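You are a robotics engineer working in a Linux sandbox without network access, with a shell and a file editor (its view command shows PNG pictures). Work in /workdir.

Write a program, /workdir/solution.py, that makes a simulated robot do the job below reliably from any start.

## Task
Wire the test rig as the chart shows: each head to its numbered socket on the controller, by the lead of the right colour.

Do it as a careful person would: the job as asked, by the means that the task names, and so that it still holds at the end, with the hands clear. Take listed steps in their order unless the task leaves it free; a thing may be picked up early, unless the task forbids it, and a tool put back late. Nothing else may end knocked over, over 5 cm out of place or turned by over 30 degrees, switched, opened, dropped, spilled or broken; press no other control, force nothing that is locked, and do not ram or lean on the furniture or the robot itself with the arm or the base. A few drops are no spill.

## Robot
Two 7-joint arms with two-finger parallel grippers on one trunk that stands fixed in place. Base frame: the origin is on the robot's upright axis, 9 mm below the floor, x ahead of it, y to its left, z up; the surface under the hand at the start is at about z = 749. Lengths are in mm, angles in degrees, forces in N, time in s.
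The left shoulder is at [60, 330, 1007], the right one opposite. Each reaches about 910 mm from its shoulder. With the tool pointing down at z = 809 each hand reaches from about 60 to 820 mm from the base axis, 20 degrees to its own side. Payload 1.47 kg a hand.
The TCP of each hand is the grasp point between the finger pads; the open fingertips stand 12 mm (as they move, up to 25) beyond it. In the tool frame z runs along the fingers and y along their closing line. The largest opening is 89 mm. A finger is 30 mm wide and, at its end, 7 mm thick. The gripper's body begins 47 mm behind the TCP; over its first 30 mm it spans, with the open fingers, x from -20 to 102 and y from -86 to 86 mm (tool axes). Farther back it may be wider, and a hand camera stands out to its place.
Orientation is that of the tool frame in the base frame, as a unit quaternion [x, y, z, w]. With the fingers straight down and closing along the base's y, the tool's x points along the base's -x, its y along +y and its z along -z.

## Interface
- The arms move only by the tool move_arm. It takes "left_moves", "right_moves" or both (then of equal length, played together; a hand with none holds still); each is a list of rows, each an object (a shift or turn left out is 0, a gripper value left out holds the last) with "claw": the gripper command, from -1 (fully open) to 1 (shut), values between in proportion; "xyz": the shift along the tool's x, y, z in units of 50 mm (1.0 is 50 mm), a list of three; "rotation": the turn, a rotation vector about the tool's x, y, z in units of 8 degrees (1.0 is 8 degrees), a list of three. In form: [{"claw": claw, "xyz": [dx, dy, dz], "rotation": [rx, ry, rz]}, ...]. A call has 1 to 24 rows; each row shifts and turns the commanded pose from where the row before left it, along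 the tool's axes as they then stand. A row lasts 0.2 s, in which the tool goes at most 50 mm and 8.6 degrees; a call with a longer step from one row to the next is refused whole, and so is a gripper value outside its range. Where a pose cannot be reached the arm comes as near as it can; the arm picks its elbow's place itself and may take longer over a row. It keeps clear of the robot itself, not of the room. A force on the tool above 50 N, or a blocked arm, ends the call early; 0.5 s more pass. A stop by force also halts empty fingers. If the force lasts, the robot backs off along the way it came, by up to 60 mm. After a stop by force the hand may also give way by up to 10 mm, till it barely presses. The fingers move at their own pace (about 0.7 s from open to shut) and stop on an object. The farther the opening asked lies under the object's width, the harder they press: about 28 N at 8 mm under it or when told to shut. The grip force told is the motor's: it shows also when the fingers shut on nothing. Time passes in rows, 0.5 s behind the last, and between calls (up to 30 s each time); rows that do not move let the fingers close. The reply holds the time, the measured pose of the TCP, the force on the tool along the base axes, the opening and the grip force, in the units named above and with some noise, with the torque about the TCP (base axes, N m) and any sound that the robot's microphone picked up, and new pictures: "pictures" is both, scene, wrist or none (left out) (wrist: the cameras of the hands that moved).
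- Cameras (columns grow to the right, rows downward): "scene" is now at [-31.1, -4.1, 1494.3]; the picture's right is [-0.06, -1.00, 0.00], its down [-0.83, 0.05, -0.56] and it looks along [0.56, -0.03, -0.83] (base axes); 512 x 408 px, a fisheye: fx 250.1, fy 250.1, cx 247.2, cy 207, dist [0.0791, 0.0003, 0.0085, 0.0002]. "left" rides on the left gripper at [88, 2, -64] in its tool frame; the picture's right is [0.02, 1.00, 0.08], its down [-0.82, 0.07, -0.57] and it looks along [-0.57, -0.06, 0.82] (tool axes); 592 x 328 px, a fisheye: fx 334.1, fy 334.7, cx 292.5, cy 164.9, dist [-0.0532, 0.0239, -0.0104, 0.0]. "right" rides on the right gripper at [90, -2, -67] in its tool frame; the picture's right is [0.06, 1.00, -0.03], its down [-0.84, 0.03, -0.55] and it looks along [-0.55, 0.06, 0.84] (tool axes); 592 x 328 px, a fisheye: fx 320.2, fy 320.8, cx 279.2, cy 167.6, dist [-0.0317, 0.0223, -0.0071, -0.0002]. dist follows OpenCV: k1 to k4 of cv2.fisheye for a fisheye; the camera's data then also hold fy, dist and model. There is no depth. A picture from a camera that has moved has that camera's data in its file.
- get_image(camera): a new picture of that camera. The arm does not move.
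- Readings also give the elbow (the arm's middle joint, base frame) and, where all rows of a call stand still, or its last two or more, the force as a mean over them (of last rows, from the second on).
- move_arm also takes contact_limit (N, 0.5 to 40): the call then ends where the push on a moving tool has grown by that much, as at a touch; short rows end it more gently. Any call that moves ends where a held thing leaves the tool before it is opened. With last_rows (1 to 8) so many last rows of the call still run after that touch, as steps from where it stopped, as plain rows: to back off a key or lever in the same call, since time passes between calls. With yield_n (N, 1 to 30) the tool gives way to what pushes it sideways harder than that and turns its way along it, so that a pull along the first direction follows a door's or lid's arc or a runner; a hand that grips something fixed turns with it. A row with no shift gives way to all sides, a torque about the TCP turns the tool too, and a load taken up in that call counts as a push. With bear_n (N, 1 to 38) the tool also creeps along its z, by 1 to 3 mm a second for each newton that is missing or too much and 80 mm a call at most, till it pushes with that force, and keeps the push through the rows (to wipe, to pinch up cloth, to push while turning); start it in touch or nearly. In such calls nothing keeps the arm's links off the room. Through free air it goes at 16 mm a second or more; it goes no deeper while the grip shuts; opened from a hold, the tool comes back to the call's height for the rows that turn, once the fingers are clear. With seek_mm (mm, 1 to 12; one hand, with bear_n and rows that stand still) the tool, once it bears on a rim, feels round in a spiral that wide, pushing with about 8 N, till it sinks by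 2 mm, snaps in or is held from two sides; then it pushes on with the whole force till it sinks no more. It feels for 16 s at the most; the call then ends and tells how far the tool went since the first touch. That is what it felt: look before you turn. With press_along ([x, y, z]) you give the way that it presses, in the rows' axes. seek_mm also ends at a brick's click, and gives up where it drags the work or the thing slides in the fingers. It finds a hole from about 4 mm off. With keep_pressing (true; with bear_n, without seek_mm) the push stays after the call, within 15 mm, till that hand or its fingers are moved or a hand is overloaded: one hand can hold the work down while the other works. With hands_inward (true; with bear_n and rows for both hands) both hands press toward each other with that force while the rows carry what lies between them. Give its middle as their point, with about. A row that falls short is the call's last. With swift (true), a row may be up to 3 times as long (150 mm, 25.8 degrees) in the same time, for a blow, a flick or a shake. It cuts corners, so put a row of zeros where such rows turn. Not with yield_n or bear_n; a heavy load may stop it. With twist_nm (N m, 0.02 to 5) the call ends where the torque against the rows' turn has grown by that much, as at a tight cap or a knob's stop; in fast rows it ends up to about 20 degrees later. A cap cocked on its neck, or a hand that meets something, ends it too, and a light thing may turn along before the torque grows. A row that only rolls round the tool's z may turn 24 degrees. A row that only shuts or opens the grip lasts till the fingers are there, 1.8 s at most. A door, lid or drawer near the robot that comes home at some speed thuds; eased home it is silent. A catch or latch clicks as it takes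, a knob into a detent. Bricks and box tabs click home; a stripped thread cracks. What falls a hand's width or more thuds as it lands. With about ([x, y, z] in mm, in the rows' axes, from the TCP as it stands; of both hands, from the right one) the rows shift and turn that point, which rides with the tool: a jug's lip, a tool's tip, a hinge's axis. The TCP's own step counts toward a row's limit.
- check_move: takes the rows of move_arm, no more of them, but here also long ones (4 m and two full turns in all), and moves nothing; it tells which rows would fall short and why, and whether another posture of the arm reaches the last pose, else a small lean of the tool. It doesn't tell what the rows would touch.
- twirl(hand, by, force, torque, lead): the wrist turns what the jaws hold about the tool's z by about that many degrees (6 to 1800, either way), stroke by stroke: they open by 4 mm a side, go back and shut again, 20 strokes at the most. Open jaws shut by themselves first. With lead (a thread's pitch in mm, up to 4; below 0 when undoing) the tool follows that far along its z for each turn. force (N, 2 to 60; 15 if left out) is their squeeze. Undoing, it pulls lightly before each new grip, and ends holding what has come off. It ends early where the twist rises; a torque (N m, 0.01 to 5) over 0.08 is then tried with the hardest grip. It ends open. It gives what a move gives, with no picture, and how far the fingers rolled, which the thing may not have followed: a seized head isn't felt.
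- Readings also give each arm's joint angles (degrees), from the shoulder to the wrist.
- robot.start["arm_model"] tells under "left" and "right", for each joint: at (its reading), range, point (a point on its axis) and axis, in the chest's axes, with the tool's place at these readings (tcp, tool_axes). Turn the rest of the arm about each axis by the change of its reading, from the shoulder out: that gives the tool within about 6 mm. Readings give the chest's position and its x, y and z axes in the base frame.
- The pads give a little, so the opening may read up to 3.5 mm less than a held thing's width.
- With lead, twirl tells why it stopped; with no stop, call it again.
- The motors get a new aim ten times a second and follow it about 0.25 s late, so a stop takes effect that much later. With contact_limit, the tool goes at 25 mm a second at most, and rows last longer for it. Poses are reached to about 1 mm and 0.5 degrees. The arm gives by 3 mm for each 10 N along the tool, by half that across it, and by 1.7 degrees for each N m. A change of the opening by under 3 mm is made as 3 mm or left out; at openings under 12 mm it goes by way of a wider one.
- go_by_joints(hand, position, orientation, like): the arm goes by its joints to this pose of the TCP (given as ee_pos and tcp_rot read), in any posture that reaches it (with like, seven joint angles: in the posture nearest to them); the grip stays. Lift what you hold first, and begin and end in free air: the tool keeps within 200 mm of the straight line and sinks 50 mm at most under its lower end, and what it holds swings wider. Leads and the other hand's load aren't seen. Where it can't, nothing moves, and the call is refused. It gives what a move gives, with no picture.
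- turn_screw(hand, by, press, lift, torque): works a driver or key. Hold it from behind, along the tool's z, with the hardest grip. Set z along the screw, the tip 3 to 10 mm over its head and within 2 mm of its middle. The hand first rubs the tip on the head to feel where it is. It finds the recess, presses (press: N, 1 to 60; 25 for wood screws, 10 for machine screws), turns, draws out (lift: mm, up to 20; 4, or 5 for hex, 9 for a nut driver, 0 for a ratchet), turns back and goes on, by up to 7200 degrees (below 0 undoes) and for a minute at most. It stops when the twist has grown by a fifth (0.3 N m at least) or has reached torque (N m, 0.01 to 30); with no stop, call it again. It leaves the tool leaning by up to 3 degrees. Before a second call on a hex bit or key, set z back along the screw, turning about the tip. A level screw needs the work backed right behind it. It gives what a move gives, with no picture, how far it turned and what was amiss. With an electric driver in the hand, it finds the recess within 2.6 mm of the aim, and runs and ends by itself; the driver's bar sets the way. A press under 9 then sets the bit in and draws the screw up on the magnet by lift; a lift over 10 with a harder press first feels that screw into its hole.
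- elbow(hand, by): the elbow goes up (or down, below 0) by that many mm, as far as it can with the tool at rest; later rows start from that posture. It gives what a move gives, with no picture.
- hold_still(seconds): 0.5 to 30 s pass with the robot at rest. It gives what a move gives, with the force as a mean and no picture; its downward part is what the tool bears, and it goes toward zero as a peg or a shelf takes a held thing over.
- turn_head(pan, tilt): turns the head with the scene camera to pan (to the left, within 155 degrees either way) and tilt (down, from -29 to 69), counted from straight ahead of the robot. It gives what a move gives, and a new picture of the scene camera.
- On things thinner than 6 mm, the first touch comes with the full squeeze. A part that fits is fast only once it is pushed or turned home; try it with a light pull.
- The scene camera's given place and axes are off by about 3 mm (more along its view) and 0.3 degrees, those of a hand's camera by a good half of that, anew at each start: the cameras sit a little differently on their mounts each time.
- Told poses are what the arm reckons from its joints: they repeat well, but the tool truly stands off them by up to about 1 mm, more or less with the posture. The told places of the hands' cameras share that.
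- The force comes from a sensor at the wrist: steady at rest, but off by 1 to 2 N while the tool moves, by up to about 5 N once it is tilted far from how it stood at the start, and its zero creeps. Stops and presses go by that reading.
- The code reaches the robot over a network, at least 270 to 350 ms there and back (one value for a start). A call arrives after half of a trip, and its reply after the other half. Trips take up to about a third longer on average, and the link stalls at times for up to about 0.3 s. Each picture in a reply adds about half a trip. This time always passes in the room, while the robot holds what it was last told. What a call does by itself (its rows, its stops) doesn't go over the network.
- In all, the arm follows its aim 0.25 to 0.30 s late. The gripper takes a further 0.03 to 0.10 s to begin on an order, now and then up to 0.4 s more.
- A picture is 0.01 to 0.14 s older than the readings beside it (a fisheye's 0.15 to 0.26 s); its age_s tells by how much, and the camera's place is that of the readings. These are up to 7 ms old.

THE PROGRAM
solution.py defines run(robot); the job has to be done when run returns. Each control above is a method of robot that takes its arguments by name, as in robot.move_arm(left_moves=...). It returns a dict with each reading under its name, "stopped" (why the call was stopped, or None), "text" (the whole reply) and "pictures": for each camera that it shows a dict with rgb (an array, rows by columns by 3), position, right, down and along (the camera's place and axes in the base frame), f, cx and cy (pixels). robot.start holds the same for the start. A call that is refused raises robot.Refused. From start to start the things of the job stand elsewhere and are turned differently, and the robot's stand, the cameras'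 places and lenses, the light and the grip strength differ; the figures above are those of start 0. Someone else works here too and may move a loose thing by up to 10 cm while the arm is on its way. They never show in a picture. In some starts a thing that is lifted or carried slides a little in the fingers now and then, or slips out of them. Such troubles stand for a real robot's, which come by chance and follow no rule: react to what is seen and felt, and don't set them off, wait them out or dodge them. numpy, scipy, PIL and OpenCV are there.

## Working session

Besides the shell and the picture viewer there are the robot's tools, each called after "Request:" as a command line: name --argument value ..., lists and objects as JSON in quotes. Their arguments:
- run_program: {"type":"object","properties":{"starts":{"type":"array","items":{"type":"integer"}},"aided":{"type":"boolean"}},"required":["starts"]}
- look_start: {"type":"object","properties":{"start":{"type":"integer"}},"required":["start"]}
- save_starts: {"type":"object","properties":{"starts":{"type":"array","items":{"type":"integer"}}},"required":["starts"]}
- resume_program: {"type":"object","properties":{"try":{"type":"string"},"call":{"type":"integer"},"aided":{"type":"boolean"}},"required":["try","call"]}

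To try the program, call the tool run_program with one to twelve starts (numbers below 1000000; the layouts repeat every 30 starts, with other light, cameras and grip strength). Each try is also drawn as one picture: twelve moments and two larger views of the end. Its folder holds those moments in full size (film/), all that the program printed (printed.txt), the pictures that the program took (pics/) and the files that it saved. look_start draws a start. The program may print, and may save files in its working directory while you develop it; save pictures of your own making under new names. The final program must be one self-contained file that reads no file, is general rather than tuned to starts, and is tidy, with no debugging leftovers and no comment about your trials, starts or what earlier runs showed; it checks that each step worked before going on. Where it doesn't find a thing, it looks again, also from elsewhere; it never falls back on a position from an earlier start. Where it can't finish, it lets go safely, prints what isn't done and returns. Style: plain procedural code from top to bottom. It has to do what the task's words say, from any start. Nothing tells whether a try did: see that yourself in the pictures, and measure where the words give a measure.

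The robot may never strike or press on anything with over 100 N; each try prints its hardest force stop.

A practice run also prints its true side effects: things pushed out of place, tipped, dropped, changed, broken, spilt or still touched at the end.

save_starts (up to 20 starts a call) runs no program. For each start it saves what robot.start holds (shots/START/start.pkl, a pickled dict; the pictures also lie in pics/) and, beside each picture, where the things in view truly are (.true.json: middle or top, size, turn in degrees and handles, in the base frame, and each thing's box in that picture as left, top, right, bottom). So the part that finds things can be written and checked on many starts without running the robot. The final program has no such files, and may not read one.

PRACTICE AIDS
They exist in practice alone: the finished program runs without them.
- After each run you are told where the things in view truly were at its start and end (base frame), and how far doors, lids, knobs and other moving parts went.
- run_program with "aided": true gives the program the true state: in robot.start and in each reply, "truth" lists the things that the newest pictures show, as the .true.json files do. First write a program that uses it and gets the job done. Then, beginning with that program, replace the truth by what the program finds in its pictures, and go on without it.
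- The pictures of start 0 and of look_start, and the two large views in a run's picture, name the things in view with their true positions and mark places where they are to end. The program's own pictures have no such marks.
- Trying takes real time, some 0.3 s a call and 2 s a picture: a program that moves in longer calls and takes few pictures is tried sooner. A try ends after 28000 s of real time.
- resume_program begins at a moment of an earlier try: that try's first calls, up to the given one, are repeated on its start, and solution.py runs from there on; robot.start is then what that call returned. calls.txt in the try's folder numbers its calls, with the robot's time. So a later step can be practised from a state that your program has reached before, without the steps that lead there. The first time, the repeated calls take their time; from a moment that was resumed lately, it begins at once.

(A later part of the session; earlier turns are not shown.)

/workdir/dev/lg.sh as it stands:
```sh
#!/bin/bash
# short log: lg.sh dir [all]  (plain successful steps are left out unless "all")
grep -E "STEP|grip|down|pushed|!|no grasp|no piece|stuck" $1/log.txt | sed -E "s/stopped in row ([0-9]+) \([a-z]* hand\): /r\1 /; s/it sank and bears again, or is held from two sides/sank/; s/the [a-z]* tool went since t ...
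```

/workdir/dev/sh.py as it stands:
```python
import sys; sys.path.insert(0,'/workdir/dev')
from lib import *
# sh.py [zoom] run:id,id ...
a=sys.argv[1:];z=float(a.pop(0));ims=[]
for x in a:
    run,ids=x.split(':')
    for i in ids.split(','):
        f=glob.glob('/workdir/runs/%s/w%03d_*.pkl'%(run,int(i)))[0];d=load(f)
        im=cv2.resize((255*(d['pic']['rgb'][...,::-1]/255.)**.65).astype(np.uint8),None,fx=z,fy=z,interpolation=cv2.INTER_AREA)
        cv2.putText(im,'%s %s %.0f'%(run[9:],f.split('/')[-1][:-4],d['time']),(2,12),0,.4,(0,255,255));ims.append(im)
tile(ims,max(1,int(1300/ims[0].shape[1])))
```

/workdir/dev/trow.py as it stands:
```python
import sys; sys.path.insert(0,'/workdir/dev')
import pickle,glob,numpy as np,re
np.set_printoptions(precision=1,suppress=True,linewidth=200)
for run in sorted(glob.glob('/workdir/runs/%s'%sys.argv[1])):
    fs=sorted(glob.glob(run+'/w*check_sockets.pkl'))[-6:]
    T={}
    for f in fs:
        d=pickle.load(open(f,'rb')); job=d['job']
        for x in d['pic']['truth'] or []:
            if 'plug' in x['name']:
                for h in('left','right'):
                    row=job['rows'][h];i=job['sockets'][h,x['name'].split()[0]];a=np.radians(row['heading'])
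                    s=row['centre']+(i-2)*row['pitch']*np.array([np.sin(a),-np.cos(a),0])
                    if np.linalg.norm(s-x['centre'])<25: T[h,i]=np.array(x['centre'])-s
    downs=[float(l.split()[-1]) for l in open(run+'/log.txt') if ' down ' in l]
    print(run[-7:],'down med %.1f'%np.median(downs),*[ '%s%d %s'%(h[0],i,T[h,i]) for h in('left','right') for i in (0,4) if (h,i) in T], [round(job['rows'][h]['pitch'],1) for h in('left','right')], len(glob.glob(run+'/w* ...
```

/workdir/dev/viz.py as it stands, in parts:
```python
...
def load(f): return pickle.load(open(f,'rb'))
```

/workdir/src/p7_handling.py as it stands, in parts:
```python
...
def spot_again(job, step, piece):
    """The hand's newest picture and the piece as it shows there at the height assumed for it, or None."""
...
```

Request:
run_program --starts '[5,18,20,16,1,3,4,7,9,10,11,12]' --aided true

```text
start 5: the program ran to its end; ended at 1259 s after 480 calls; force stops 0; side effects: none; picture: runs/019_start5/film.png
truly, at the start (base frame, mm): blue lead middle [424.0, 133.0, 734.0]; blue plug middle [337.0, 445.0, 738.0], turned 13.0 degrees; blue plug middle [414.0, -184.0, 738.0], turned -24.0 degrees; red lead middle [248.0, 160.0, 734.0]; red plug middle [265.0, 470.0, 737.0], turned -24.0 degrees; red plug middle [277.0, -127.0, 738.0], turned -112.0 degrees; green lead middle [498.0, 43.0, 734.0]; green plug middle [494.0, 364.0, 737.0], turned -178.0 degrees; green plug middle [531.0, -233.0, 738.0], turned 61.0 degrees; yellow lead middle [338.0, 35.0, 734.0]; yellow plug middle [300.0, 355.0, 737.0], turned 3.0 degrees; yellow plug middle [373.0, -267.0, 737.0], turned -133.0 degrees; white lead middle [446.0, 241.0, 734.0]; white plug middle [391.0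, 555.0, 737.0], turned -7.0 degrees; white plug middle [502.0, -77.0, 737.0], turned -161.0 degrees; thumb nut middle [343.0, 758.0, 737.0], turned -54.0 degrees
truly, at the end (base frame, mm): blue lead middle [383.0, 215.0, 759.0]; blue plug middle [492.0, 442.0, 819.0], turned -70.0 degrees; blue plug middle [515.0, -1.0, 788.0], turned -92.0 degrees; red lead middle [398.0, 144.0, 766.0]; red plug middle [495.0, 384.0, 819.0], turned -68.0 degrees; red plug middle [520.0, -103.0, 788.0], turned -111.0 degrees; green lead middle [379.0, 124.0, 759.0]; green plug middle [498.0, 327.0, 819.0], turned 84.0 degrees; green plug middle [513.0, 50.0, 788.0], turned -103.0 degrees; yellow lead middle [389.0, 57.0, 758.0]; yellow plug middle [501.0, 270.0, 819.0], turned -40.0 degrees; yellow plug middle [523.0, -154.0, 788.0], turned -90.0 degrees; white lead middle [404.0, 138.0, 757.0]; white plug middle [504.0, 212.0, 819.0], turned 120.0 degrees; white plug middle [518.0, -52.0, 788.0], turned -86.0 degrees; thumb nut middle [343.0, 758.0, 737.0], turned -54.0 degrees

start 18: the program ran to its end; ended at 2315 s after 921 calls; force stops 0; side effects: none; picture: runs/019_start18/film.png
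truly, at the start (base frame, mm): blue lead middle [475.0, -20.0, 737.0]; blue plug middle [458.0, 278.0, 741.0], turned -153.0 degrees; blue plug middle [459.0, -333.0, 741.0], turned 172.0 degrees; red lead middle [374.0, 6.0, 737.0]; red plug middle [357.0, 335.0, 741.0], turned 3.0 degrees; red plug middle [383.0, -323.0, 741.0], turned -175.0 degrees; green lead middle [462.0, 57.0, 738.0]; green plug middle [419.0, 383.0, 741.0], turned -173.0 degrees; green plug middle [501.0, -269.0, 741.0], turned 5.0 degrees; yellow lead middle [311.0, 29.0, 738.0]; yellow plug middle [303.0, 328.0, 741.0], turned -142.0 degrees; yellow plug middle [303.0, -267.0, 741.0], turned -34.0 degrees; white lead middle [436.0, 185.0, 782.0]; white plug middle [331.0, 423.0, 741.0], turned -177.0 degrees; white plug middle [594.0, 153.0, 764.0], turned 157.0 degrees
truly, at the end (base frame, mm): blue lead middle [352.0, 156.0, 758.0]; blue plug middle [483.0, 385.0, 826.0], turned -100.0 degrees; blue plug middle [284.0, -118.0, 747.0], turned 64.0 degrees; red lead middle [366.0, 87.0, 767.0]; red plug middle [487.0, 324.0, 826.0], turned 75.0 degrees; red plug middle [296.0, -101.0, 741.0], turned -174.0 degrees; green lead middle [355.0, 98.0, 765.0]; green plug middle [492.0, 265.0, 826.0], turned -105.0 degrees; green plug middle [513.0, -8.0, 793.0], turned 80.0 degrees; yellow lead middle [390.0, -3.0, 759.0]; yellow plug middle [496.0, 205.0, 826.0], turned 78.0 degrees; yellow plug middle [530.0, -220.0, 793.0], turned -103.0 degrees; white lead middle [358.0, 67.0, 765.0]; white plug middle [501.0, 145.0, 827.0], turned 92.0 degrees; white plug middle [307.0, -170.0, 741.0], turned 43.0 degrees; cold cap middle [395.0, 679.0, 741.0], turned -92.0 degrees
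Not done: the blue lead is not plugged into the controller.
Not done: the red lead is not plugged into the controller.
Not done: the white lead is not plugged into the controller.

start 20: the program ran to its end; ended at 1484 s after 555 calls; force stops 0; side effects: none; picture: runs/019_start20/film.png
truly, at the start (base frame, mm): blue lead middle [563.0, 137.0, 740.0]; blue plug middle [566.0, 439.0, 742.0], turned 6.0 degrees; blue plug middle [549.0, -151.0, 742.0], turned 27.0 degrees; red lead middle [430.0, -11.0, 739.0]; red plug middle [354.0, 274.0, 742.0], turned -14.0 degrees; red plug middle [409.0, -309.0, 742.0], turned 172.0 degrees; green lead middle [558.0, -38.0, 739.0]; green plug middle [520.0, 268.0, 742.0], turned -13.0 degrees; green plug middle [630.0, -313.0, 742.0], turned -110.0 degrees; yellow lead middle [542.0, 2.0, 739.0]; yellow plug middle [577.0, 281.0, 742.0], turned -159.0 degrees; yellow plug middle [504.0, -298.0, 742.0], turned 32.0 degrees; white lead middle [528.0, 97.0, 741.0]; white plug middle [539.0, 403.0, 742.0], turned -176.0 degrees; white plug middle [345.0, -74.0, 742.0], turned -94.0 degrees
truly, at the end (base frame, mm): blue lead middle [522.0, 156.0, 764.0]; blue plug middle [617.0, 377.0, 824.0], turned -101.0 degrees; blue plug middle [636.0, -66.0, 792.0], turned 79.0 degrees; red lead middle [524.0, 68.0, 765.0]; red plug middle [619.0, 319.0, 824.0], turned -73.0 degrees; red plug middle [641.0, -168.0, 793.0], turned -93.0 degrees; green lead middle [504.0, 85.0, 776.0]; green plug middle [622.0, 262.0, 824.0], turned -73.0 degrees; green plug middle [634.0, -16.0, 792.0], turned -87.0 degrees; yellow lead middle [523.0, -9.0, 761.0]; yellow plug middle [624.0, 205.0, 824.0], turned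 94.0 degrees; yellow plug middle [643.0, -219.0, 792.0], turned -110.0 degrees; white lead middle [506.0, 70.0, 772.0]; white plug middle [627.0, 148.0, 824.0], turned 70.0 degrees; white plug middle [638.0, -117.0, 794.0], turned -87.0 degrees; thumb nut middle [487.0, 690.0, 743.0], turned -136.0 degrees

start 16: the program ran to its end; ended at 2363 s after 908 calls; force stops 0; side effects: none; picture: runs/019_start16/film.png
truly, at the start (base frame, mm): blue lead middle [606.0, -14.0, 747.0]; blue plug middle [655.0, 305.0, 751.0], turned 169.0 degrees; blue plug middle [610.0, -335.0, 751.0], turned 11.0 degrees; red lead middle [444.0, 10.0, 744.0]; red plug middle [464.0, 306.0, 751.0], turned -12.0 degrees; red plug middle [473.0, -290.0, 751.0], turned 160.0 degrees; green lead middle [675.0, 169.0, 747.0]; green plug middle [703.0, 486.0, 751.0], turned 169.0 degrees; green plug middle [663.0, -145.0, 751.0], turned 12.0 degrees; yellow lead middle [526.0, 1.0, 748.0]; yellow plug middle [497.0, 279.0, 752.0], turned 178.0 degrees; yellow plug middle [579.0, -276.0, 751.0], turned 175.0 degrees; white lead middle [567.0, 163.0, 748.0]; white plug middle [559.0, 475.0, 751.0], turned -170.0 degrees; white plug middle [541.0, -134.0, 751.0], turned 5.0 degrees
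truly, at the end (base frame, mm): blue lead middle [609.0, 183.0, 784.0]; blue plug middle [731.0, 418.0, 838.0], turned -93.0 degrees; blue plug middle [562.0, -124.0, 753.0], turned -46.0 degrees; red lead middle [572.0, 119.0, 767.0]; red plug middle [729.0, 356.0, 839.0], turned 88.0 degrees; red plug middle [490.0, -195.0, 752.0], turned 173.0 degrees; green lead middle [636.0, 149.0, 762.0]; green plug middle [726.0, 296.0, 838.0], turned 87.0 degrees; green plug middle [671.0, -135.0, 752.0], turned -26.0 degrees; yellow lead middle [553.0, 174.0, 759.0]; yellow plug middle [578.0, -106.0, 752.0], turned 20.0 degrees; white lead middle [597.0, 160.0, 770.0]; white plug middle [540.0, -88.0, 753.0], turned 169.0 degrees; cold cap middle [677.0, 710.0, 752.0], turned -37.0 degrees; thumb nut middle [609.0, 807.0, 751.0], turned -110.0 degrees
Not done: the yellow lead is not plugged into its head.
Not done: the blue lead is not plugged into the controller.
Not done: the green lead is not plugged into the controller.
Not done: the red lead is not plugged into the controller.
Not done: the white lead is not plugged into the controller.
Not done: the yellow lead is not plugged into the controller.

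start 1: the program ran to its end; ended at 2397 s after 905 calls; force stops 0; side effects: none; picture: runs/019_start1/film.png
truly, at the start (base frame, mm): blue lead middle [529.0, 43.0, 753.0]; blue plug middle [489.0, 369.0, 756.0], turned -172.0 degrees; blue plug middle [569.0, -284.0, 756.0], turned 4.0 degrees; red lead middle [337.0, 193.0, 754.0]; red plug middle [321.0, 504.0, 756.0], turned -30.0 degrees; red plug middle [317.0, -94.0, 756.0], turned -45.0 degrees; green lead middle [397.0, 86.0, 752.0]; green plug middle [389.0, 404.0, 756.0], turned -28.0 degrees; green plug middle [525.0, -195.0, 756.0], turned -113.0 degrees; yellow lead middle [332.0, 112.0, 753.0]; yellow plug middle [306.0, 438.0, 756.0], turned 174.0 degrees; yellow plug middle [357.0, -215.0, 756.0], turned 5.0 degrees; white lead middle [508.0, 201.0, 755.0]; white plug middle [506.0, 483.0, 756.0], turned 172.0 degrees; white plug middle [513.0, -89.0, 756.0], turned -11.0 degrees
truly, at the end (base frame, mm): blue lead middle [463.0, 189.0, 809.0]; blue plug middle [506.0, 410.0, 838.0], turned 96.0 degrees; blue plug middle [551.0, -31.0, 806.0], turned 86.0 degrees; red lead middle [432.0, 98.0, 781.0]; red plug middle [512.0, 352.0, 839.0], turned 92.0 degrees; red plug middle [561.0, -134.0, 806.0], turned 101.0 degrees; green lead middle [452.0, 73.0, 788.0]; green plug middle [518.0, 295.0, 838.0], turned -73.0 degrees; green plug middle [546.0, 20.0, 806.0], turned -98.0 degrees; yellow lead middle [426.0, 32.0, 776.0]; yellow plug middle [524.0, 238.0, 838.0], turned -13.0 degrees; yellow plug middle [567.0, -185.0, 806.0], turned -101.0 degrees; white lead middle [476.0, 4.0, 783.0]; white plug middle [529.0, 179.0, 839.0], turned -85.0 degrees; white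 plug middle [556.0, -83.0, 806.0], turned -92.0 degrees; cold cap middle [379.0, 746.0, 756.0], turned -43.0 degrees

start 3: the program ran to its end; ended at 2140 s after 791 calls; force stops 0; side effects: tr blue lead is still touched; picture: runs/019_start3/film.png
truly, at the start (base frame, mm): blue lead middle [629.0, -32.0, 742.0]; blue plug middle [600.0, 270.0, 746.0], turned -109.0 degrees; blue plug middle [703.0, -311.0, 745.0], turned 60.0 degrees; red lead middle [422.0, 123.0, 741.0]; red plug middle [398.0, 433.0, 745.0], turned -161.0 degrees; red plug middle [458.0, -194.0, 745.0], turned -172.0 degrees; green lead middle [586.0, 15.0, 742.0]; green plug middle [586.0, 320.0, 745.0], turned 153.0 degrees; green plug middle [630.0, -298.0, 745.0], turned 18.0 degrees; yellow lead middle [525.0, 193.0, 744.0]; yellow plug middle [560.0, 494.0, 745.0], turned -60.0 degrees; yellow plug middle [488.0, -122.0, 745.0], turned -178.0 degrees; white lead middle [579.0, 45.0, 743.0]; white plug middle [507.0, 341.0, 745.0], turned -179.0 degrees; white plug middle [579.0, -260.0, 745.0], turned 7.0 degrees
truly, at the end (base frame, mm): blue lead middle [489.0, 403.0, 983.0]; blue plug middle [446.0, 409.0, 875.0], turned 64.0 degrees; red lead middle [459.0, 136.0, 755.0]; red plug middle [460.0, -179.0, 745.0], turned -169.0 degrees; green lead middle [516.0, 174.0, 806.0]; green plug middle [609.0, 281.0, 833.0], turned -86.0 degrees; green plug middle [554.0, -113.0, 745.0], turned -168.0 degrees; yellow lead middle [486.0, 180.0, 758.0]; yellow plug middle [427.0, -53.0, 745.0], turned -31.0 degrees; white lead middle [507.0, 207.0, 824.0]; white plug middle [620.0, 159.0, 833.0], turned 91.0 degrees; white plug middle [473.0, -21.0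, 745.0], turned -169.0 degrees; cold cap middle [488.0, 712.0, 745.0], turned -84.0 degrees; thumb nut middle [362.0, 737.0, 745.0], turned -78.0 degrees
Not done: the blue lead is not plugged into its head.
Not done: the blue lead is not plugged into the controller.
Not done: the green lead is not plugged into the controller.
Not done: the red lead is not plugged into the controller.
Not done: the white lead is not plugged into the controller.
Not done: the yellow lead is not plugged into the controller.

start 4: the program ran to its end; ended at 1599 s after 600 calls; force stops 0; side effects: none; picture: runs/019_start4/film.png
truly, at the start (base frame, mm): blue lead middle [399.0, -27.0, 742.0]; blue plug middle [410.0, 276.0, 745.0], turned -159.0 degrees; blue plug middle [440.0, -330.0, 745.0], turned -30.0 degrees; red lead middle [258.0, 8.0, 742.0]; red plug middle [254.0, 304.0, 745.0], turned -1.0 degrees; red plug middle [258.0, -303.0, 745.0], turned -160.0 degrees; green lead middle [481.0, 74.0, 742.0]; green plug middle [529.0, 357.0, 745.0], turned -168.0 degrees; green plug middle [470.0, -218.0, 746.0], turned -50.0 degrees; yellow lead middle [301.0, 1.0, 742.0]; yellow plug middle [344.0, 297.0, 746.0], turned -18.0 degrees; yellow plug middle [302.0, -319.0, 745.0], turned -172.0 degrees; white lead middle [354.0, 4.0, 742.0]; white plug middle [387.0, 331.0, 745.0], turned 174.0 degrees; white plug middle [322.0, -323.0, 745.0], turned -6.0 degrees
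truly, at the end (base frame, mm): blue lead middle [410.0, 94.0, 768.0]; blue plug middle [531.0, 334.0, 828.0], turned 68.0 degrees; blue plug middle [499.0, -109.0, 796.0], turned 80.0 degrees; red lead middle [406.0, 33.0, 771.0]; red plug middle [527.0, 276.0, 828.0], turned -75.0 degrees; red plug middle [492.0, -212.0, 796.0], turned -100.0 degrees; green lead middle [395.0, 37.0, 770.0]; green plug middle [523.0, 218.0, 829.0], turned 79.0 degrees; green plug middle [503.0, -58.0, 796.0], turned 123.0 degrees; yellow lead middle [383.0, -33.0, 765.0]; yellow plug middle [519.0, 161.0, 828.0], turned -84.0 degrees; yellow plug middle [488.0, -263.0, 796.0], turned -111.0 degrees; white lead middle [363.0, -54.0, 763.0]; white plug middle [515.0, 102.0, 828.0], turned -8.0 degrees; white plug middle [496.0, -161.0, 796.0], turned -93.0 degrees; thumb nut middle [424.0, 659.0, 745.0], turned -93.0 degrees

start 7: the program ran to its end; ended at 1303 s after 482 calls; force stops 0; side effects: none; picture: runs/019_start7/film.png
truly, at the start (base frame, mm): blue lead middle [504.0, 5.0, 735.0]; blue plug middle [444.0, 329.0, 739.0], turned 11.0 degrees; blue plug middle [565.0, -318.0, 739.0], turned 11.0 degrees; red lead middle [415.0, 51.0, 735.0]; red plug middle [352.0, 356.0, 739.0], turned -133.0 degrees; red plug middle [524.0, -250.0, 739.0], turned 29.0 degrees; green lead middle [504.0, 117.0, 735.0]; green plug middle [463.0, 437.0, 739.0], turned -165.0 degrees; green plug middle [557.0, -203.0, 739.0], turned 8.0 degrees; yellow lead middle [369.0, 77.0, 736.0]; yellow plug middle [284.0, 359.0, 739.0], turned 52.0 degrees; yellow plug middle [399.0, -221.0, 739.0], turned 163.0 degrees; white lead middle [529.0, 211.0, 735.0];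 white plug middle [483.0, 536.0, 739.0], turned -172.0 degrees; white plug middle [578.0, -115.0, 739.0], turned 8.0 degrees
truly, at the end (base frame, mm): blue lead middle [465.0, 186.0, 763.0]; blue plug middle [536.0, 448.0, 825.0], turned 78.0 degrees; blue plug middle [586.0, 4.0, 792.0], turned -95.0 degrees; red lead middle [476.0, 131.0, 765.0]; red plug middle [543.0, 388.0, 825.0], turned 84.0 degrees; red plug middle [598.0, -102.0, 792.0], turned -86.0 degrees; green lead middle [471.0, 119.0, 767.0]; green plug middle [549.0, 329.0, 825.0], turned -44.0 degrees; green plug middle [580.0, 57.0, 792.0], turned -91.0 degrees; yellow lead middle [457.0, 41.0, 760.0]; yellow plug middle [556.0, 268.0, 825.0], turned -71.0 degrees; yellow plug middle [604.0, -155.0, 792.0], turned -99.0 degrees; white lead middle [481.0, 38.0, 764.0]; white plug middle [562.0, 209.0, 826.0], turned 92.0 degrees; white plug middle [592.0, -49.0, 792.0], turned -81.0 degrees; thumb nut middle [370.0, 744.0, 739.0], turned -82.0 degrees

start 9: the program ran to its end; ended at 1705 s after 650 calls; force stops 0; side effects: none; picture: runs/019_start9/film.png
truly, at the start (base frame, mm): blue lead middle [497.0, -73.0, 736.0]; blue plug middle [559.0, 242.0, 740.0], turned -7.0 degrees; blue plug middle [434.0, -384.0, 740.0], turned 164.0 degrees; red lead middle [406.0, 6.0, 736.0]; red plug middle [427.0, 307.0, 740.0], turned -45.0 degrees; red plug middle [342.0, -279.0, 740.0], turned -58.0 degrees; green lead middle [580.0, -170.0, 737.0]; green plug middle [577.0, 136.0, 740.0], turned -20.0 degrees; green plug middle [594.0, -478.0, 740.0], turned -147.0 degrees; yellow lead middle [524.0, 24.0, 737.0]; yellow plug middle [493.0, 339.0, 740.0],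 turned -157.0 degrees; yellow plug middle [527.0, -277.0, 740.0], turned -171.0 degrees; white lead middle [554.0, -88.0, 737.0]; white plug middle [527.0, 239.0, 740.0], turned -170.0 degrees; white plug middle [582.0, -416.0, 740.0], turned 6.0 degrees
truly, at the end (base frame, mm): blue lead middle [525.0, -11.0, 767.0]; blue plug middle [654.0, 237.0, 822.0], turned -24.0 degrees; blue plug middle [607.0, -204.0, 789.0], turned 57.0 degrees; red lead middle [512.0, -55.0, 766.0]; red plug middle [648.0, 180.0, 821.0], turned -81.0 degrees; red plug middle [596.0, -304.0, 790.0], turned -97.0 degrees; green lead middle [509.0, -55.0, 760.0]; green plug middle [642.0, 123.0, 821.0], turned -71.0 degrees; green plug middle [612.0, -153.0, 790.0], turned -98.0 degrees; yellow lead middle [501.0, -118.0, 762.0]; yellow plug middle [636.0, 66.0, 821.0], turned -5.0 degrees; yellow plug middle [591.0, -356.0, 790.0], turned -103.0 degrees; white lead middle [493.0, -111.0, 762.0]; white plug middle [630.0, 10.0, 822.0], turned 72.0 degrees; white plug middle [601.0, -255.0, 790.0], turned -98.0 degrees; thumb nut middle [545.0, 564.0, 739.0], turned -139.0 degrees

start 10: the program ran to its end; ended at 2370 s after 893 calls; force stops 0; side effects: none; picture: runs/019_start10/film.png
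truly, at the start (base frame, mm): blue lead middle [603.0, 25.0, 742.0]; blue plug middle [605.0, 319.0, 743.0], turned -126.0 degrees; blue plug middle [582.0, -280.0, 743.0], turned -35.0 degrees; red lead middle [404.0, 159.0, 739.0]; red plug middle [353.0, 469.0, 743.0], turned -169.0 degrees; red plug middle [383.0, -150.0, 743.0], turned -178.0 degrees; green lead middle [569.0, 97.0, 739.0]; green plug middle [587.0, 401.0, 743.0], turned 174.0 degrees; green plug middle [601.0, -216.0, 743.0], turned -4.0 degrees; yellow lead middle [470.0, 252.0, 740.0]; yellow plug middle [496.0, 543.0, 743.0], turned 29.0 degrees; yellow plug middle [461.0, -53.0, 744.0], turned -143.0 degrees; white lead middle [494.0, 162.0, 739.0]; white plug middle [453.0, 478.0, 743.0], turned -140.0 degrees; white plug middle [498.0, -165.0, 743.0], turned -10.0 degrees
truly, at the end (base frame, mm): blue lead middle [444.0, 484.0, 762.0]; blue plug middle [350.0, 363.0, 743.0], turned 63.0 degrees; red lead middle [517.0, 182.0, 768.0]; red plug middle [619.0, 426.0, 831.0], turned -70.0 degrees; red plug middle [621.0, -70.0, 797.0], turned -93.0 degrees; green lead middle [534.0, 143.0, 772.0]; green plug middle [619.0, 364.0, 831.0], turned -89.0 degrees; green plug middle [620.0, 94.0, 797.0], turned -87.0 degrees; yellow lead middle [513.0, 91.0, 769.0]; yellow plug middle [619.0, 303.0, 831.0], turned -77.0 degrees; yellow plug middle [621.0, -125.0, 798.0], turned 89.0 degrees; white lead middle [495.0, 146.0, 762.0]; white plug middle [620.0, -16.0, 797.0], turned -88.0 degrees; cold cap middle [519.0, 804.0, 743.0], turned -92.0 degrees; thumb nut middle [424.0, 848.0, 742.0], turned -138.0 degrees
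Not done: the blue lead is not plugged into its head.
Not done: the blue lead is not plugged into the controller.

start 11: the program ran to its end; ended at 1541 s after 577 calls; force stops 0; side effects: none; picture: runs/019_start11/film.png
truly, at the start (base frame, mm): blue lead middle [511.0, 80.0, 745.0]; blue plug middle [427.0, 398.0, 749.0], turned 15.0 degrees; blue plug middle [594.0, -238.0, 749.0], turned 15.0 degrees; red lead middle [355.0, 232.0, 746.0]; red plug middle [432.0, 505.0, 750.0], turned -99.0 degrees; red plug middle [337.0, -85.0, 749.0], turned -24.0 degrees; green lead middle [525.0, -9.0, 745.0]; green plug middle [528.0, 276.0, 749.0], turned -144.0 degrees; green plug middle [554.0, -311.0, 749.0], turned -29.0 degrees; yellow lead middle [400.0, 68.0, 748.0]; yellow plug middle [326.0, 351.0, 749.0], turned -133.0 degrees; yellow plug middle [389.0, -226.0, 749.0], turned -37.0 degrees; white lead middle [409.0, 142.0, 745.0]; white plug middle [407.0, 467.0, 749.0], turned 169.0 degrees; white plug middle [443.0, -185.0, 749.0], turned -179.0 degrees
truly, at the end (base frame, mm): blue lead middle [441.0, 207.0, 767.0]; blue plug middle [528.0, 436.0, 834.0], turned 96.0 degrees; blue plug middle [574.0, -8.0, 801.0], turned -100.0 degrees; red lead middle [461.0, 126.0, 773.0]; red plug middle [535.0, 377.0, 834.0], turned -73.0 degrees; red plug middle [585.0, -113.0, 801.0], turned 117.0 degrees; green lead middle [463.0, 109.0, 770.0]; green plug middle [541.0, 318.0, 834.0], turned -130.0 degrees; green plug middle [569.0, 45.0, 801.0], turned -71.0 degrees; yellow lead middle [447.0, 48.0, 767.0]; yellow plug middle [546.0, 258.0, 834.0], turned 93.0 degrees; yellow plug middle [590.0, -166.0, 801.0], turned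 110.0 degrees; white lead middle [436.0, 118.0, 773.0]; white plug middle [552.0, 199.0, 834.0], turned 93.0 degrees; white plug middle [580.0, -60.0, 801.0], turned 108.0 degrees; thumb nut middle [306.0, 730.0, 749.0], turned -77.0 degrees

start 12: the program ran to its end; ended at 1821 s after 692 calls; force stops 0; side effects: none; picture: runs/019_start12/film.png
truly, at the start (base frame, mm): blue lead middle [462.0, -19.0, 736.0]; blue plug middle [527.0, 276.0, 740.0], turned -159.0 degrees; blue plug middle [343.0, -307.0, 740.0], turned 168.0 degrees; red lead middle [376.0, 121.0, 735.0]; red plug middle [426.0, 395.0, 740.0], turned -29.0 degrees; red plug middle [393.0, -137.0, 740.0], turned -127.0 degrees; green lead middle [582.0, 99.0, 737.0]; green plug middle [590.0, 428.0, 740.0], turned -2.0 degrees; green plug middle [571.0, -229.0, 740.0], turned 178.0 degrees; yellow lead middle [547.0, -18.0, 738.0]; yellow plug middle [614.0, 262.0, 740.0], turned -150.0 degrees; yellow plug middle [508.0, -322.0, 740.0], turned -9.0 degrees; white lead middle [471.0, -13.0, 736.0]; white plug middle [437.0, 305.0, 740.0], turned -155.0 degrees; white plug middle [401.0, -318.0, 740.0], turned -30.0 degrees
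truly, at the end (base frame, mm): blue lead middle [553.0, 181.0, 759.0]; blue plug middle [681.0, 366.0, 823.0], turned 77.0 degrees; blue plug middle [628.0, -75.0, 790.0], turned -100.0 degrees; red lead middle [549.0, 61.0, 763.0]; red plug middle [673.0, 308.0, 822.0], turned -28.0 degrees; red plug middle [615.0, -178.0, 790.0], turned -149.0 degrees; green lead middle [537.0, 70.0, 756.0]; green plug middle [667.0, 251.0, 822.0], turned -83.0 degrees; green plug middle [634.0, -24.0, 790.0], turned -97.0 degrees; yellow lead middle [581.0, 39.0, 783.0]; yellow plug middle [660.0, 193.0, 823.0], turned -92.0 degrees; yellow plug middle [608.0, -229.0, 790.0], turned -103.0 degrees; white lead middle [520.0, 3.0, 755.0]; white plug middle [653.0, 135.0, 822.0], turned 70.0 degrees; white plug middle [622.0, -127.0, 790.0], turned -119.0 degrees
```

```bash
cd /workdir; cp -r src src_v4; grep END runs/019_*/log.txt | sed -E 's/runs.019_start//; s/.log.txt//; s/END .* steps//' | tr '\n' ';'; cat > dev/l2.sh <<'EOF'
bash dev/lg.sh runs/$1 all | sed -E 's/ crowd 0.0[0-9]*//; s/ crowd / c/; s/ \| down [-0-9.]+ \| grip/ g/; s/ snap True \[[^]]*\]//; s/ shift/ sh/; s/^ *([0-9]+)\.[0-9]/\1/; s/ cable/ c/; s/ plug/ p/; s/\] \[/ /; s/ 7 ([-0-9]+) 0\] 0/ h\1]/; s/ \| pushed/ ok/; s/ g1[23]\.[0-9]//' | cut -c1-170
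EOF
for s in 3 10; do echo "== $s"; bash dev/l2.sh 019_start$s; done
```

```text
1:2396.6  29;10:2370.2  30;11:1540.9  18;12:1820.8  23;16:2362.9  30;18:2314.7  30;20:1484.2  18;3:2139.7  30;4:1599.1  19;5:1258.4  15;7:1302.7  14;9:1705.0  20;== 3

32 lgreen c sh [-69 168 4 69 4] 74 c0.21 g 0.7
92 lwhite c sh [-111 190 5 104 3] 72 c0.58 g 0.4
151 lwhite p sh [-113 259 h96] g 13.3
232 lyellow c sh [-177 394 3 -8 1] 50 g 3.3
307 ryellow p sh [-158 -132 h282] g 13.7
385 lgreen c sh [-88 139 3 64 -0] 107 g 3.3
465 lblue c sweep [-41 41 5 66 4] 182 | down -1.2
529 lblue c sh [-66 131 6 67 5] 59 | no grasp
578 lblue c sh [-82 105 3 60 1] 89 g 3.3
661 lyellow p seat [-140 411 h158] g 13.7 ok 20
758 lred p seat [-212 361 h109] c0.24 g 13.7 ok 14
843 lblue p seat [-263 273 h66] g 13.7 ok 20
956 lblue c sh [-113 136 21 102 11] 233 g 3.0 | ! shift_lead [r3 F]
1035 lblue c sh [-165 170 23 102 5] 233 g 0.0
1091 lblue c sh [-59 303 82 46 4] 60 g 3.3 | ! lift_lead [r2 F] | ! lift_lead [r1 F] | ! lay_down [r1 F]
1153 lblue c sh [-140 116 8 133 4] 302 g 3.3
1237 rblue p sh [-69 -78 h293] g 13.7 | ! shift_lead [r8 F]
1322 lblue c sh [-83 217 68 76 11] 120 g 3.0 | ! lift_lead [r3 F] | ! lift_lead [r4 F] | ! lift_lead [r1 F] | ! lay_down [r2 F]
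1400 lblue c sh [-131 237 81 68 32] 151 g 3.3 | ! lift_lead [r3 F] | ! shift_lead [r6 F]
1481 lblue c sh [-163 296 3 119 4] 201 g 3.7
1574 rblue c sh [-99 58 13 23 -0] 567 g 3.0
1679 lblue c sh [-138 264 52 103 16] 170 g 3.3 | ! shift_lead [r1 F] | ! lay_down [r2 F]
1751 lblue c sh [-57 341 3 25 0] 60 | no piece
1795 lgreen p seat [-221 280 h108] g 14.8
1874 lwhite p seat [-218 297 h79] g 13.7 ok 26
1973 lgreen p seat [-261 256 h46] g 13.7 ok 20
2061 lblue c sh [-133 85 7 60 3] 399 g 3.3
== 10

34 lgreen c sh [-69 135 5 60 3] 97 g 3.2
121 lblue c sh [-72 -85 3 82 -1] 289 g 2.9
217 lblue p shR [-171 25 h288] g 13.6
298 lwhite p seat [-179 304 h129] g 13.6 ok 20
395 lgreen p seat [-221 192 h42] g 14.1 ok 26
488 lyellow p seat [-135 370 h119] g 13.6 ok 20
585 lred p seat [-280 297 h100] g 14.1 ok 20
674 lblue p seat [-220 273 h16] g 13.6 ok 20
791 lblue c sh [-60 305 89 38 3] 60 g 2.9 | ! lift_lead [r2 F] | ! lift_lead [r1 F] | ! lay_down [r1 F]
855 lblue c sh [-100 262 71 55 8] 68 g 3.2 | ! lift_lead [r3 F] | ! lift_lead [r1 F] | ! lay_down [r2 F]
923 lblue c sh [-86 292 78 26 27] 60 g 3.2 | ! lift_lead [r2 F] | ! lift_lead [r1 F] | ! lay_down [r3 F]
993 lblue c sh [-132 231 37 78 18] 103 g 2.9 | ! shift_lead [r1 F]
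1067 lblue c sh [-122 283 68 29 14] 68 g 2.9 | ! lift_lead [r3 F] | ! lift_lead [r3 F] | ! lift_lead [r1 F] | ! lay_down [r3 F]
1145 lblue c sh [-157 290 46 14 16] 63 g 3.2 | ! shift_lead [r1 F] | ! lay_down [r4 F]
1218 lblue c sh [-200 245 4 105 1] 214 g 3.2
1301 lblue c sh [-122 340 65 180 -5] 133 g 2.9 | ! lift_lead [r3 F] | ! lift_lead [heard: pop r1 F]
1373 lblue c sh [-103 306 10 -8 3] 57 g 2.9
1451 lblue p seat [-231 297 h66] g 14.1 ok 26
1570 lblue c sh [-138 366 3 112 3] 210 g 3.5 | ! shift_lead [r1 F]
1650 lblue c sh [-110 381 23 114 1] 210 | no piece
1693 lblue c sh [-78 327 76 -13 14] 213 g 2.9 | ! lift_lead [r2 F] | ! lift_lead [r1 F] | ! lay_down [r3 F]
1760 lblue c sh [-108 349 26 88 -11] 236 g 3.5 | ! lift_lead [r4 F] | ! lift_lead [r2 F] | ! lift_lead [r2 F]
1842 lblue c sh [-76 351 44 68 -9] 225 g 3.2 | ! shift_lead [r2 F]
1916 rwhite p seat [-157 -320 h275] g 13.6 ok 20
2009 rred p seat [-252 -309 h252] g 13.6 ok 14
2098 ryellow p seat [-170 -212 h243] g 14.1 ok 14
2198 rgreen p seat [-60 -375 h293] c0.14 g 13.6 ok 14
2297 lblue c sh [-148 254 4 50 2] 380 g 3.5
```

```bash
cd /workdir && awk '($1>=880 && $1<957)' runs/019_start3/log.txt | grep -vE "survey|plugs" | cut -c1-110 | grep -E "blue|home|do_step"; awk '($1>=715 && $1<790)' runs/019_start10/log.txt | grep -vE "survey|plugs" | cut -c1-110| grep -E "blue|home|do_step"; for s in 16 18 1; do echo "== $s"; bash dev/l2.sh 019_start$s | sed -E 's/ g 1[234]\.[0-9]//'; done
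```

```text
 888.3   pic 113 sight_socket blue plug [577.0, 400.0, 835.0] tilt 91 in tool [-7.3 -0.1 19. ]
 898.8     ! push_home ['heard: snap']
 898.8 home [-1.2  0.6 -1.6]
 907.9   pic 114 do_step blue plug [597.0, 403.0, 832.0] tilt 94 in tool [-3.2  1.  80.4]
 907.9 seated? ('left', 'blue') 1.0 [-3.3  0.6] -3
 922.7   pic 116 check_sockets blue plug [623.0, -175.0, 745.0] tilt 90 in tool [  23.6 -129.5  193.2]
 922.7 seated? ('left', 'blue') 0.89 [-3.8 -0.5] 1
 925.1   pic 118 check_sockets blue plug [623.0, -175.0, 745.0] tilt 90 in tool [ 42.5 -21.3 190.8]
 925.1 seated? ('left', 'blue') 0.88 [-3.9 -0.1] 6
 928.0   pic 119 check_sockets blue plug [597.0, 403.0, 832.0] tilt 94 in tool [ 10.5  -1.2 141.4]
 928.0 seated? ('left', 'blue') 0.81 [-3.5  0. ] 1
 931.1   pic 122 check_sockets blue plug [623.0, -175.0, 745.0] tilt 90 in tool [ 51.6  32.4 188. ]
 931.1 seated? ('left', 'blue') 0.76 [-3.9 -1. ] 8
 933.5   pic 124 check_sockets blue plug [623.0, -175.0, 745.0] tilt 90 in tool [ 33.6 -75.7 192.6]
 933.5 seated? ('left', 'blue') 0.96 [-3.8 -1.3] 3
 956.7 STEP ('left', 'blue') cable shift [-113.  136.   21.] [102.  11.] 233 crowd 0.0
 721.2   pic 87 sight_socket blue plug [597.0, 488.0, 833.0] tilt 91 in tool [-7.5 -0.  19.4]
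 732.1     ! push_home ['heard: snap']
 732.1 home [-1.9 -0.6 -1.7]
 741.3   pic 88 do_step blue plug [619.0, 488.0, 830.0] tilt 94 in tool [-3.8 -0.2 81.1]
 741.3 seated? ('left', 'blue') 1.0 [-4.9 -0.6] 2
 756.2 seated? ('left', 'blue') 1.0 [-4.2 -1.3] 2
 758.7   pic 92 check_sockets blue plug [502.0, -93.0, 743.0] tilt 90 in tool [130.2 -40.7 175.5]
 758.7 seated? ('left', 'blue') 0.91 [-4.1  0.2] 7
 761.5   pic 93 check_sockets blue plug [619.0, 488.0, 830.0] tilt 94 in tool [  9.7  -2.8 142.4]
 761.5 seated? ('left', 'blue') 1.0 [-4.5 -0.8] 1
 764.6 seated? ('left', 'blue') 0.94 [-4.8 -1.4] 9
 767.0   pic 98 check_sockets blue plug [502.0, -93.0, 743.0] tilt 90 in tool [121.2 -95.2 176.8]
 767.0 seated? ('left', 'blue') 0.98 [-3.6 -2.3] 4
== 16

33 lgreen c sh [-72 250 3 76 -0] 130 g 3.6
115 lblue p seat [-89 195 h81] ok 20
235 lblue c sh [-62 307 72 38 12] 60 g 2.8 | ! lift_lead [r2 F] | ! lift_lead [r1 F] | ! lay_down [r3 F]
302 rblue c sh [-110 -155 3 -93 0] 63 g 3.2 | ! shift_lead [r2 F]
379 lblue c sh [-76 165 25 78 15] 199 g 2.8 | ! shift_lead [r2 F]
455 lblue c sh [-66 271 67 65 25] 87 g 2.8 | ! lift_lead [r3 F] | ! lift_lead [r1 F] | ! lay_down [r3 F]
528 lblue c sh [-113 219 31 57 23] 160 g 2.8 | ! shift_lead [r1 F]
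602 lblue c sh [-165 171 5 89 3] 244 g 3.2 | ! shift_lead [r2 F]
681 lblue c sh [-116 252 47 17 10] 147 g 2.8 | ! lift_lead [r3 F] | ! lift_lead [r1 F]
755 lblue c sh [-149 240 50 15 11] 181 g 2.8 | ! shift_lead [r1 F]
829 rblue p sh [-130 -132 h225] | ! shift_lead [r8 F]
909 lblue c sh [-67 239 60 73 23] 94 g 2.8 | ! lift_lead [heard: pop]
986 lwhite p seat [-191 364 h104] ok 20
1110 lwhite c shR [-65 71 92 -14 5] 152 g 2.8 | ! lift_lead [r2 F] | ! lift_lead [r1 F] | ! lay_down [r1 F]
1185 lwhite c sh [-114 119 93 124 -2] 152 g 2.8 | ! lift_lead [r3 F] | ! lift_lead [r1 F] | ! lift_lead [r5 F] | ! lay_down [r3 F]
1268 lwhite c sh [-104 92 83 122 1] 180 g 2.8 | ! lift_lead [r3 F] | ! lift_lead [r1 F] | ! lift_lead [r5 F] | ! lay_down [heard: pop thud]
1353 lwhite c sh [-68 84 11 10 4] 50 g 3.2
1438 lgreen p seat [-187 303 h113] c0.15 ok 20
1532 lwhite p seat [-217 385 h89] ok 20
1651 lblue p seat [-227 239 h6] | down 19.2
1705 lyellow c sh [-250 102 4 80 -3] 64 g 3.6
1798 lred c sh [-297 100 3 62 -1] 60 g 3.6
1879 lyellow p seat [-205 331 h104] ok 14 snap False [0.0 0.0] | stuck [-12.2 -0.2 1 ] | pushed 38 snap False [0.0 0.0 0.0 0.0 0.0 0.0 0.0 0.0 0.0 0.0 0.0 0.0 0.0]
2023 lyellow c sh [-233 190 13 -23 14] 146 c0.16 g 3.2
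2106 lred p seat [-204 213 h120] ok 20
2198 lblue p seat [-259 228 h30] ok 20
2292 lyellow c sh [-145 284 5 132 -10] 68 g 2.8
== 18

46 rwhite c sh [-15 24 106 4 33] 188 g 3.2
134 lgreen p sh [-78 313 h97]
213 lred p sh [-142 270 h93]
289 lblue c sh [-41 23 7 53 3] 221 | no grasp
341 lblue c sh [-62 -4 7 63 0] 243 g 3.2
429 lblue p seat [-135 163 h19] c0.18 ok 14
514 rwhite c sh [-232 -15 7 -82 -1] 123 g 2.8
614 lwhite c shR [-198 -322 17 -47 7] 368 | no grasp | no piece
655 lwhite c shX [-139 -370 7 -147 -6] 315 | no piece
710 lwhite c shX [-119 -346 11 -116 -4] 350 g 3.2
804 lwhite c sh [-296 -168 4 136 -1] 444 g 3.2
901 lwhite p shR [-180 -129 h283]
993 rwhite p sh [-83 -121 h255]
1075 lwhite p seat [-165 244 h-1] c1.11 ok 32
1205 lyellow p seat [-200 270 h120] ok 26
1299 lred p seat [-240 355 h92] c0.15 ok 14
1382 lgreen p seat [-260 234 h93] ok 20
1472 rgreen p seat [-59 -331 h312] ok 14
1566 rblue c sh [-147 -117 4 -73 -5] 143 c0.59 g 3.5
1645 rblue c sh [-149 -68 57 -38 3] 125 g 3.2
1722 rblue c sh [-159 -139 42 -65 -3] 82 g 3.2
1793 rblue p sh [-166 -185 h249] c0.41
1868 rred c sh [-192 -21 32 -158 -2] 223 g 2.8
1952 rred p shR [-280 -43 h34]
2032 rred c sh [-213 -149 6 -104 -16] 47 | down 10.0
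2085 ryellow p seat [-246 -326 h249] c0.16 ok 14
2170 rred c sh [-216 -186 10 -119 -2] 87 g 2.8
2246 rred p shR [-134 -180 h138] c0.24
== 1

33 lwhite c sh [-73 266 3 61 -1] 131 g 3.2
111 lblue c sweep [-36 205 6 98 2] 63 | down -0.9 | ! unwound [-3.5 -35.9 -18.9 127.0 -11.1 87.4 -132.9] None
190 lgreen c sh [-181 163 4 97 -0] 135 g 2.9
271 lblue p sh [-110 267 h94]
350 rgreen p sh [-118 -79 h275]
435 lgreen p seat [-162 211 h37] c0.45 ok 14
522 lwhite p seat [-135 387 h112] ok 32
647 lred p seat [-192 419 h66] ok 20
741 lyellow p seat [-212 352 h79] c0.14 ok 20
838 lblue c sh [-188 76 6 128 2] 180 g 3.5
921 lblue p seat [-170 156 h-6] c0.3 | ! touch_down [r4 F] g 0.0
980 lblue c sh [-205 182 37 -170 -2] 73 g 2.9
1058 lblue c sh [-134 290 34 36 -12] 62 g 2.9
1133 lblue p shR [-222 327 h202] c0.15 g 3.2
1206 lblue p seat [-225 393 h144] g 3.2
1279 lblue c sh [-268 296 5 86 -1] 50 g 2.9
1355 rred p seat [-257 -176 h247] ok 14
1444 lblue c sh [-239 303 14 132 -19] 73 g 2.9
1519 lblue c sh [-226 347 32 55 -0] 94 g 3.2
1592 lblue p shR [-195 291 h254] c0.12
1668 lblue p seat [-249 301 h178] ok 26
1766 rwhite c sh [-77 -96 9 -40 3] 47 g 3.2
1846 rwhite p seat [-175 -409 h274] ok 26
1949 rblue c sh [-143 127 20 -68 -12] 102 c0.58 g 3.5 | ! shift_lead [r1 F]
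2038 rblue p seat [-127 19 h318] c0.81
2122 ryellow p seat [-224 -275 h273] ok 20
2211 rblue p seat [-247 -126 h285] ok 14
2301 rgreen p seat [-212 -354 h255] ok 14
```

```bash
cd /workdir && python3 dev/trow.py '019_*' | sed -E 's/\[np.*\]//' | cut -c1-140; awk '($1>=1920 && $1<1945)' runs/019_start16/log.txt | grep -vE "survey|plugs" | cut -c1-130; awk '($1>=921 && $1<960)||($1>=1133 && $1<1240)' runs/019_start1/log.txt | grep -vE "survey|plugs" | cut -c1-110
```

```text
_start1 down med 0.6 l0 [-13.7  -3.    0.4] l4 [-13.1  -2.8   1.4] r0 [-14.3  -1.2  -1.2] r4 [-13.5  -0.9  -1.2]  10 4
start10 down med 0.2 l0 [-17.2  -0.2  -1.3] l4 [-14.9   0.4  -1.3] r4 [-15.4  -1.1  -1.1]  10 0
start11 down med 0.8 l0 [-13.8  -1.8   0.5] l4 [-13.6  -2.2   0.5] r0 [-14.4  -1.8  -1.5] r4 [-15.   -2.1  -1.5]  10 10
start12 down med 0.6 l0 [-12.8   2.6  -0.3] l4 [-14.    2.5  -1.3] r0 [-13.2   2.1  -0.8] r4 [-15.1   1.8  -0.8]  10 0
start16 down med -0.3 l4 [-14.5   1.6  -1.2]  10 14
start18 down med 0.6 l0 [-14.3  -0.5  -1.2] l4 [-15.2  -0.7  -1.2]  10 2
start20 down med 1.0 l0 [-13.9  -0.3  -0.8] l4 [-13.9   0.   -0.8] r0 [-13.5  -1.3  -1. ] r4 [-13.9  -0.7  -1. ]  10 0
_start3 down med 0.6 l0 [-15.8  -0.1  -1. ]  10 0
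_start4 down med 0.5 l0 [-14.8   0.6  -0.3] l4 [-13.    0.8  -0.3] r0 [-15.8   0.4  -2.2] r4 [-14.6   1.6  -2.2]  10 0
_start5 down med 0.2 l0 [-15.1  -1.2  -2.2] l4 [-13.7  -1.6  -2.2] r0 [-13.8  -1.2  -0.9] r4 [-13.9  -1.1  -0.9]  10 0
_start7 down med 0.5 l0 [-15.1  -2.7  -1.2] l4 [-15.6  -1.9  -0.2] r0 [-14.6  -1.7  -1.2] r4 [-14.8  -1.1  -1.2]  10 0
_start9 down med 0.0 l0 [-14.1   1.1  -0.4] l4 [-13.2   2.2  -0.4] r0 [-10.9  -1.6  -1. ] r4 [-11.5  -3.3  -1. ]  10 10
1926.5   pic 258 sight_socket yellow plug [699.0, 235.0, 841.0] tilt 83 in tool [-6.1  0.3 17.1]
1926.5 front hole None 0.0 [-166.8, -37.9, 173.9, 82.2, 4.0, 58.4, -176.3]
1929.2   pic 259 sight_socket yellow plug [698.0, 204.0, 872.0] tilt 83 in tool [-7.1  0.7 16.6]
1929.2 front hole None 30.0 [-161.6, -37.5, 170.2, 78.0, 6.3, 63.8, -174.2]
1935.7 pushed 14 snap False [0.0, 0.0] lean 1.6
1935.7 stuck [-12.2  -0.2   1. ]
 921.3 STEP ('left', 'blue') plug seat [-170.  156.    7.] [-6.  0.] 0 crowd 0.3
 934.9   pic 114 spot_again red plug [512.0, 353.0, 838.0] tilt 93 in tool [-141.9   27.    89.1]
 934.9 spot 0.48 [367.8 247.4 753.8 355.    0. ]
 938.6   pic 115 spot_again blue plug [370.0, 247.0, 756.0] tilt 89 in tool [-10.2  -1.   87. ]
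 938.6 spot 0.92 [368.6 247.3 753.8 354.6   0. ]
 938.6 crossed [368.3 247.2 753.5  -5.8  -3. ] over lying -0.4
 943.3     ! touch_down ['stopped in row 4 (left hand): the force on the tool changed by as much as was asked'
 944.4 down 13.1
 947.4 grip 0.0 held [-7.5  0.2 32.4] angles [-5.3 -0.   0.1]
1133.9 STEP ('left', 'blue') plug shiftR [-222.  327.    7.] [202.   0.] 0 crowd 0.15
1146.4   pic 138 spot_again red plug [512.0, 353.0, 838.0] tilt 93 in tool [-168.3  -38.7   89.5]
1146.4 spot 0.48 [298.9 411.9 753.8 202.    0. ]
1150.2   pic 139 spot_again blue plug [301.0, 411.0, 756.0] tilt 90 in tool [ 6.9 -2.2 87.3]
1150.2 spot 0.34 [299.4 410.9 753.8 202.2   0. ]
1150.2 crossed [ 298.   410.3  756.7 -157.7    2.3] over lying 2.9
1157.1 down 10.8
1160.1 grip 3.2 held [ 8.7  0.2 33.3] angles [22.1 -0.1 -0.3]
1206.3 STEP ('left', 'blue') plug seat [-225.  393.    7.] [144.   0.] 0 crowd 0.0
1218.7   pic 146 spot_again blue plug [292.0, 474.0, 756.0] tilt 90 in tool [ -3.6  95.  171. ]
1218.7 spot 0.63 [290.3 473.4 753.8 150.    0. ]
1222.3   pic 147 spot_again blue plug [292.0, 474.0, 756.0] tilt 90 in tool [-7.2 -1.9 87.1]
1222.3 spot 0.78 [290.8 473.2 753.8 151.1   0. ]
1222.3 crossed [291.2 473.1 754.3 151.7  -5. ] over lying 0.4
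1229.2 down 13.2
1232.2 grip 3.2 held [-8.3 -0.  32.6] angles [151.2  -0.3  -0.2]
```

```bash
cd /workdir && cat > /tmp/t.py <<'EOF'
import sys; sys.path.insert(0,'/workdir/dev')
from lib import *
import re
for run in sorted(glob.glob('/workdir/runs/019_*')):
    Y=[];L=open(run+'/log.txt').read().split('STEP')[1:]
    for s in L:
        if ' plug ' in s.split('\n')[0]:
            m=re.findall(r'spot_again.*in tool \[([^\]]*)\]',s)
            if len(m)==2:
                v=list(map(float,m[1].split()))
                if abs(v[1])<6: Y.append(v[1])
    d=load(sorted(glob.glob(run+'/w*spot_again.pkl'))[1])
    print(run[-7:],'y %.1f +- %.1f'%(np.mean(Y),np.std(Y)),'max',np.abs(Y).max(),d['pic']['opening'],d['job']['camera shift']['left'],end=' | ')
EOF
python3 /tmp/t.py; python3 dev/sh.py 1 019_start1:115,147 019_start16:258,259 019_start9:$(grep sight_socket runs/019_start9/log.txt | grep -B0 "" | awk '{print $3}' | tail -2 | paste -sd,)
```

```text
_start1 y -0.9 +- 1.8 max 5.6 20.0 [ 1.3 -0.8 -1.4] | start10 y -0.4 +- 1.5 max 2.8 20.0 [0.6 0.  0.4] | start11 y -0.7 +- 1.7 max 3.7 19.9 [ 3.1 -0.7 -0.7] | start12 y 0.4 +- 0.8 max 2.0 20.0 [ 2.  -0.1 -2.7] | start16 y -1.1 +- 0.8 max 2.0 20.0 [ 0.3 -1.4  0.1] | start18 y -0.1 +- 1.0 max 1.4 20.0 [ 0.3 -0.9  4.4] | start20 y 1.0 +- 1.3 max 3.4 20.0 [ 0.5 -0.6 -0.4] | _start3 y 0.5 +- 1.0 max 2.4 20.0 [-2.3  1.5  1.5] | _start4 y -0.0 +- 1.2 max 2.4 20.0 [-1.6  0.9  1.2] | _start5 y 0.3 +- 0.9 max 1.8 20.0 [-1.4 -0.6 -2.4] | _start7 y -0.5 +- 1.2 max 2.8 20.0 [-1.4  0.3  0.7] | _start9 y 0.3 +- 1.8 max 5.0 19.9 [ 4.  -0.9 -2. ] | 
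```

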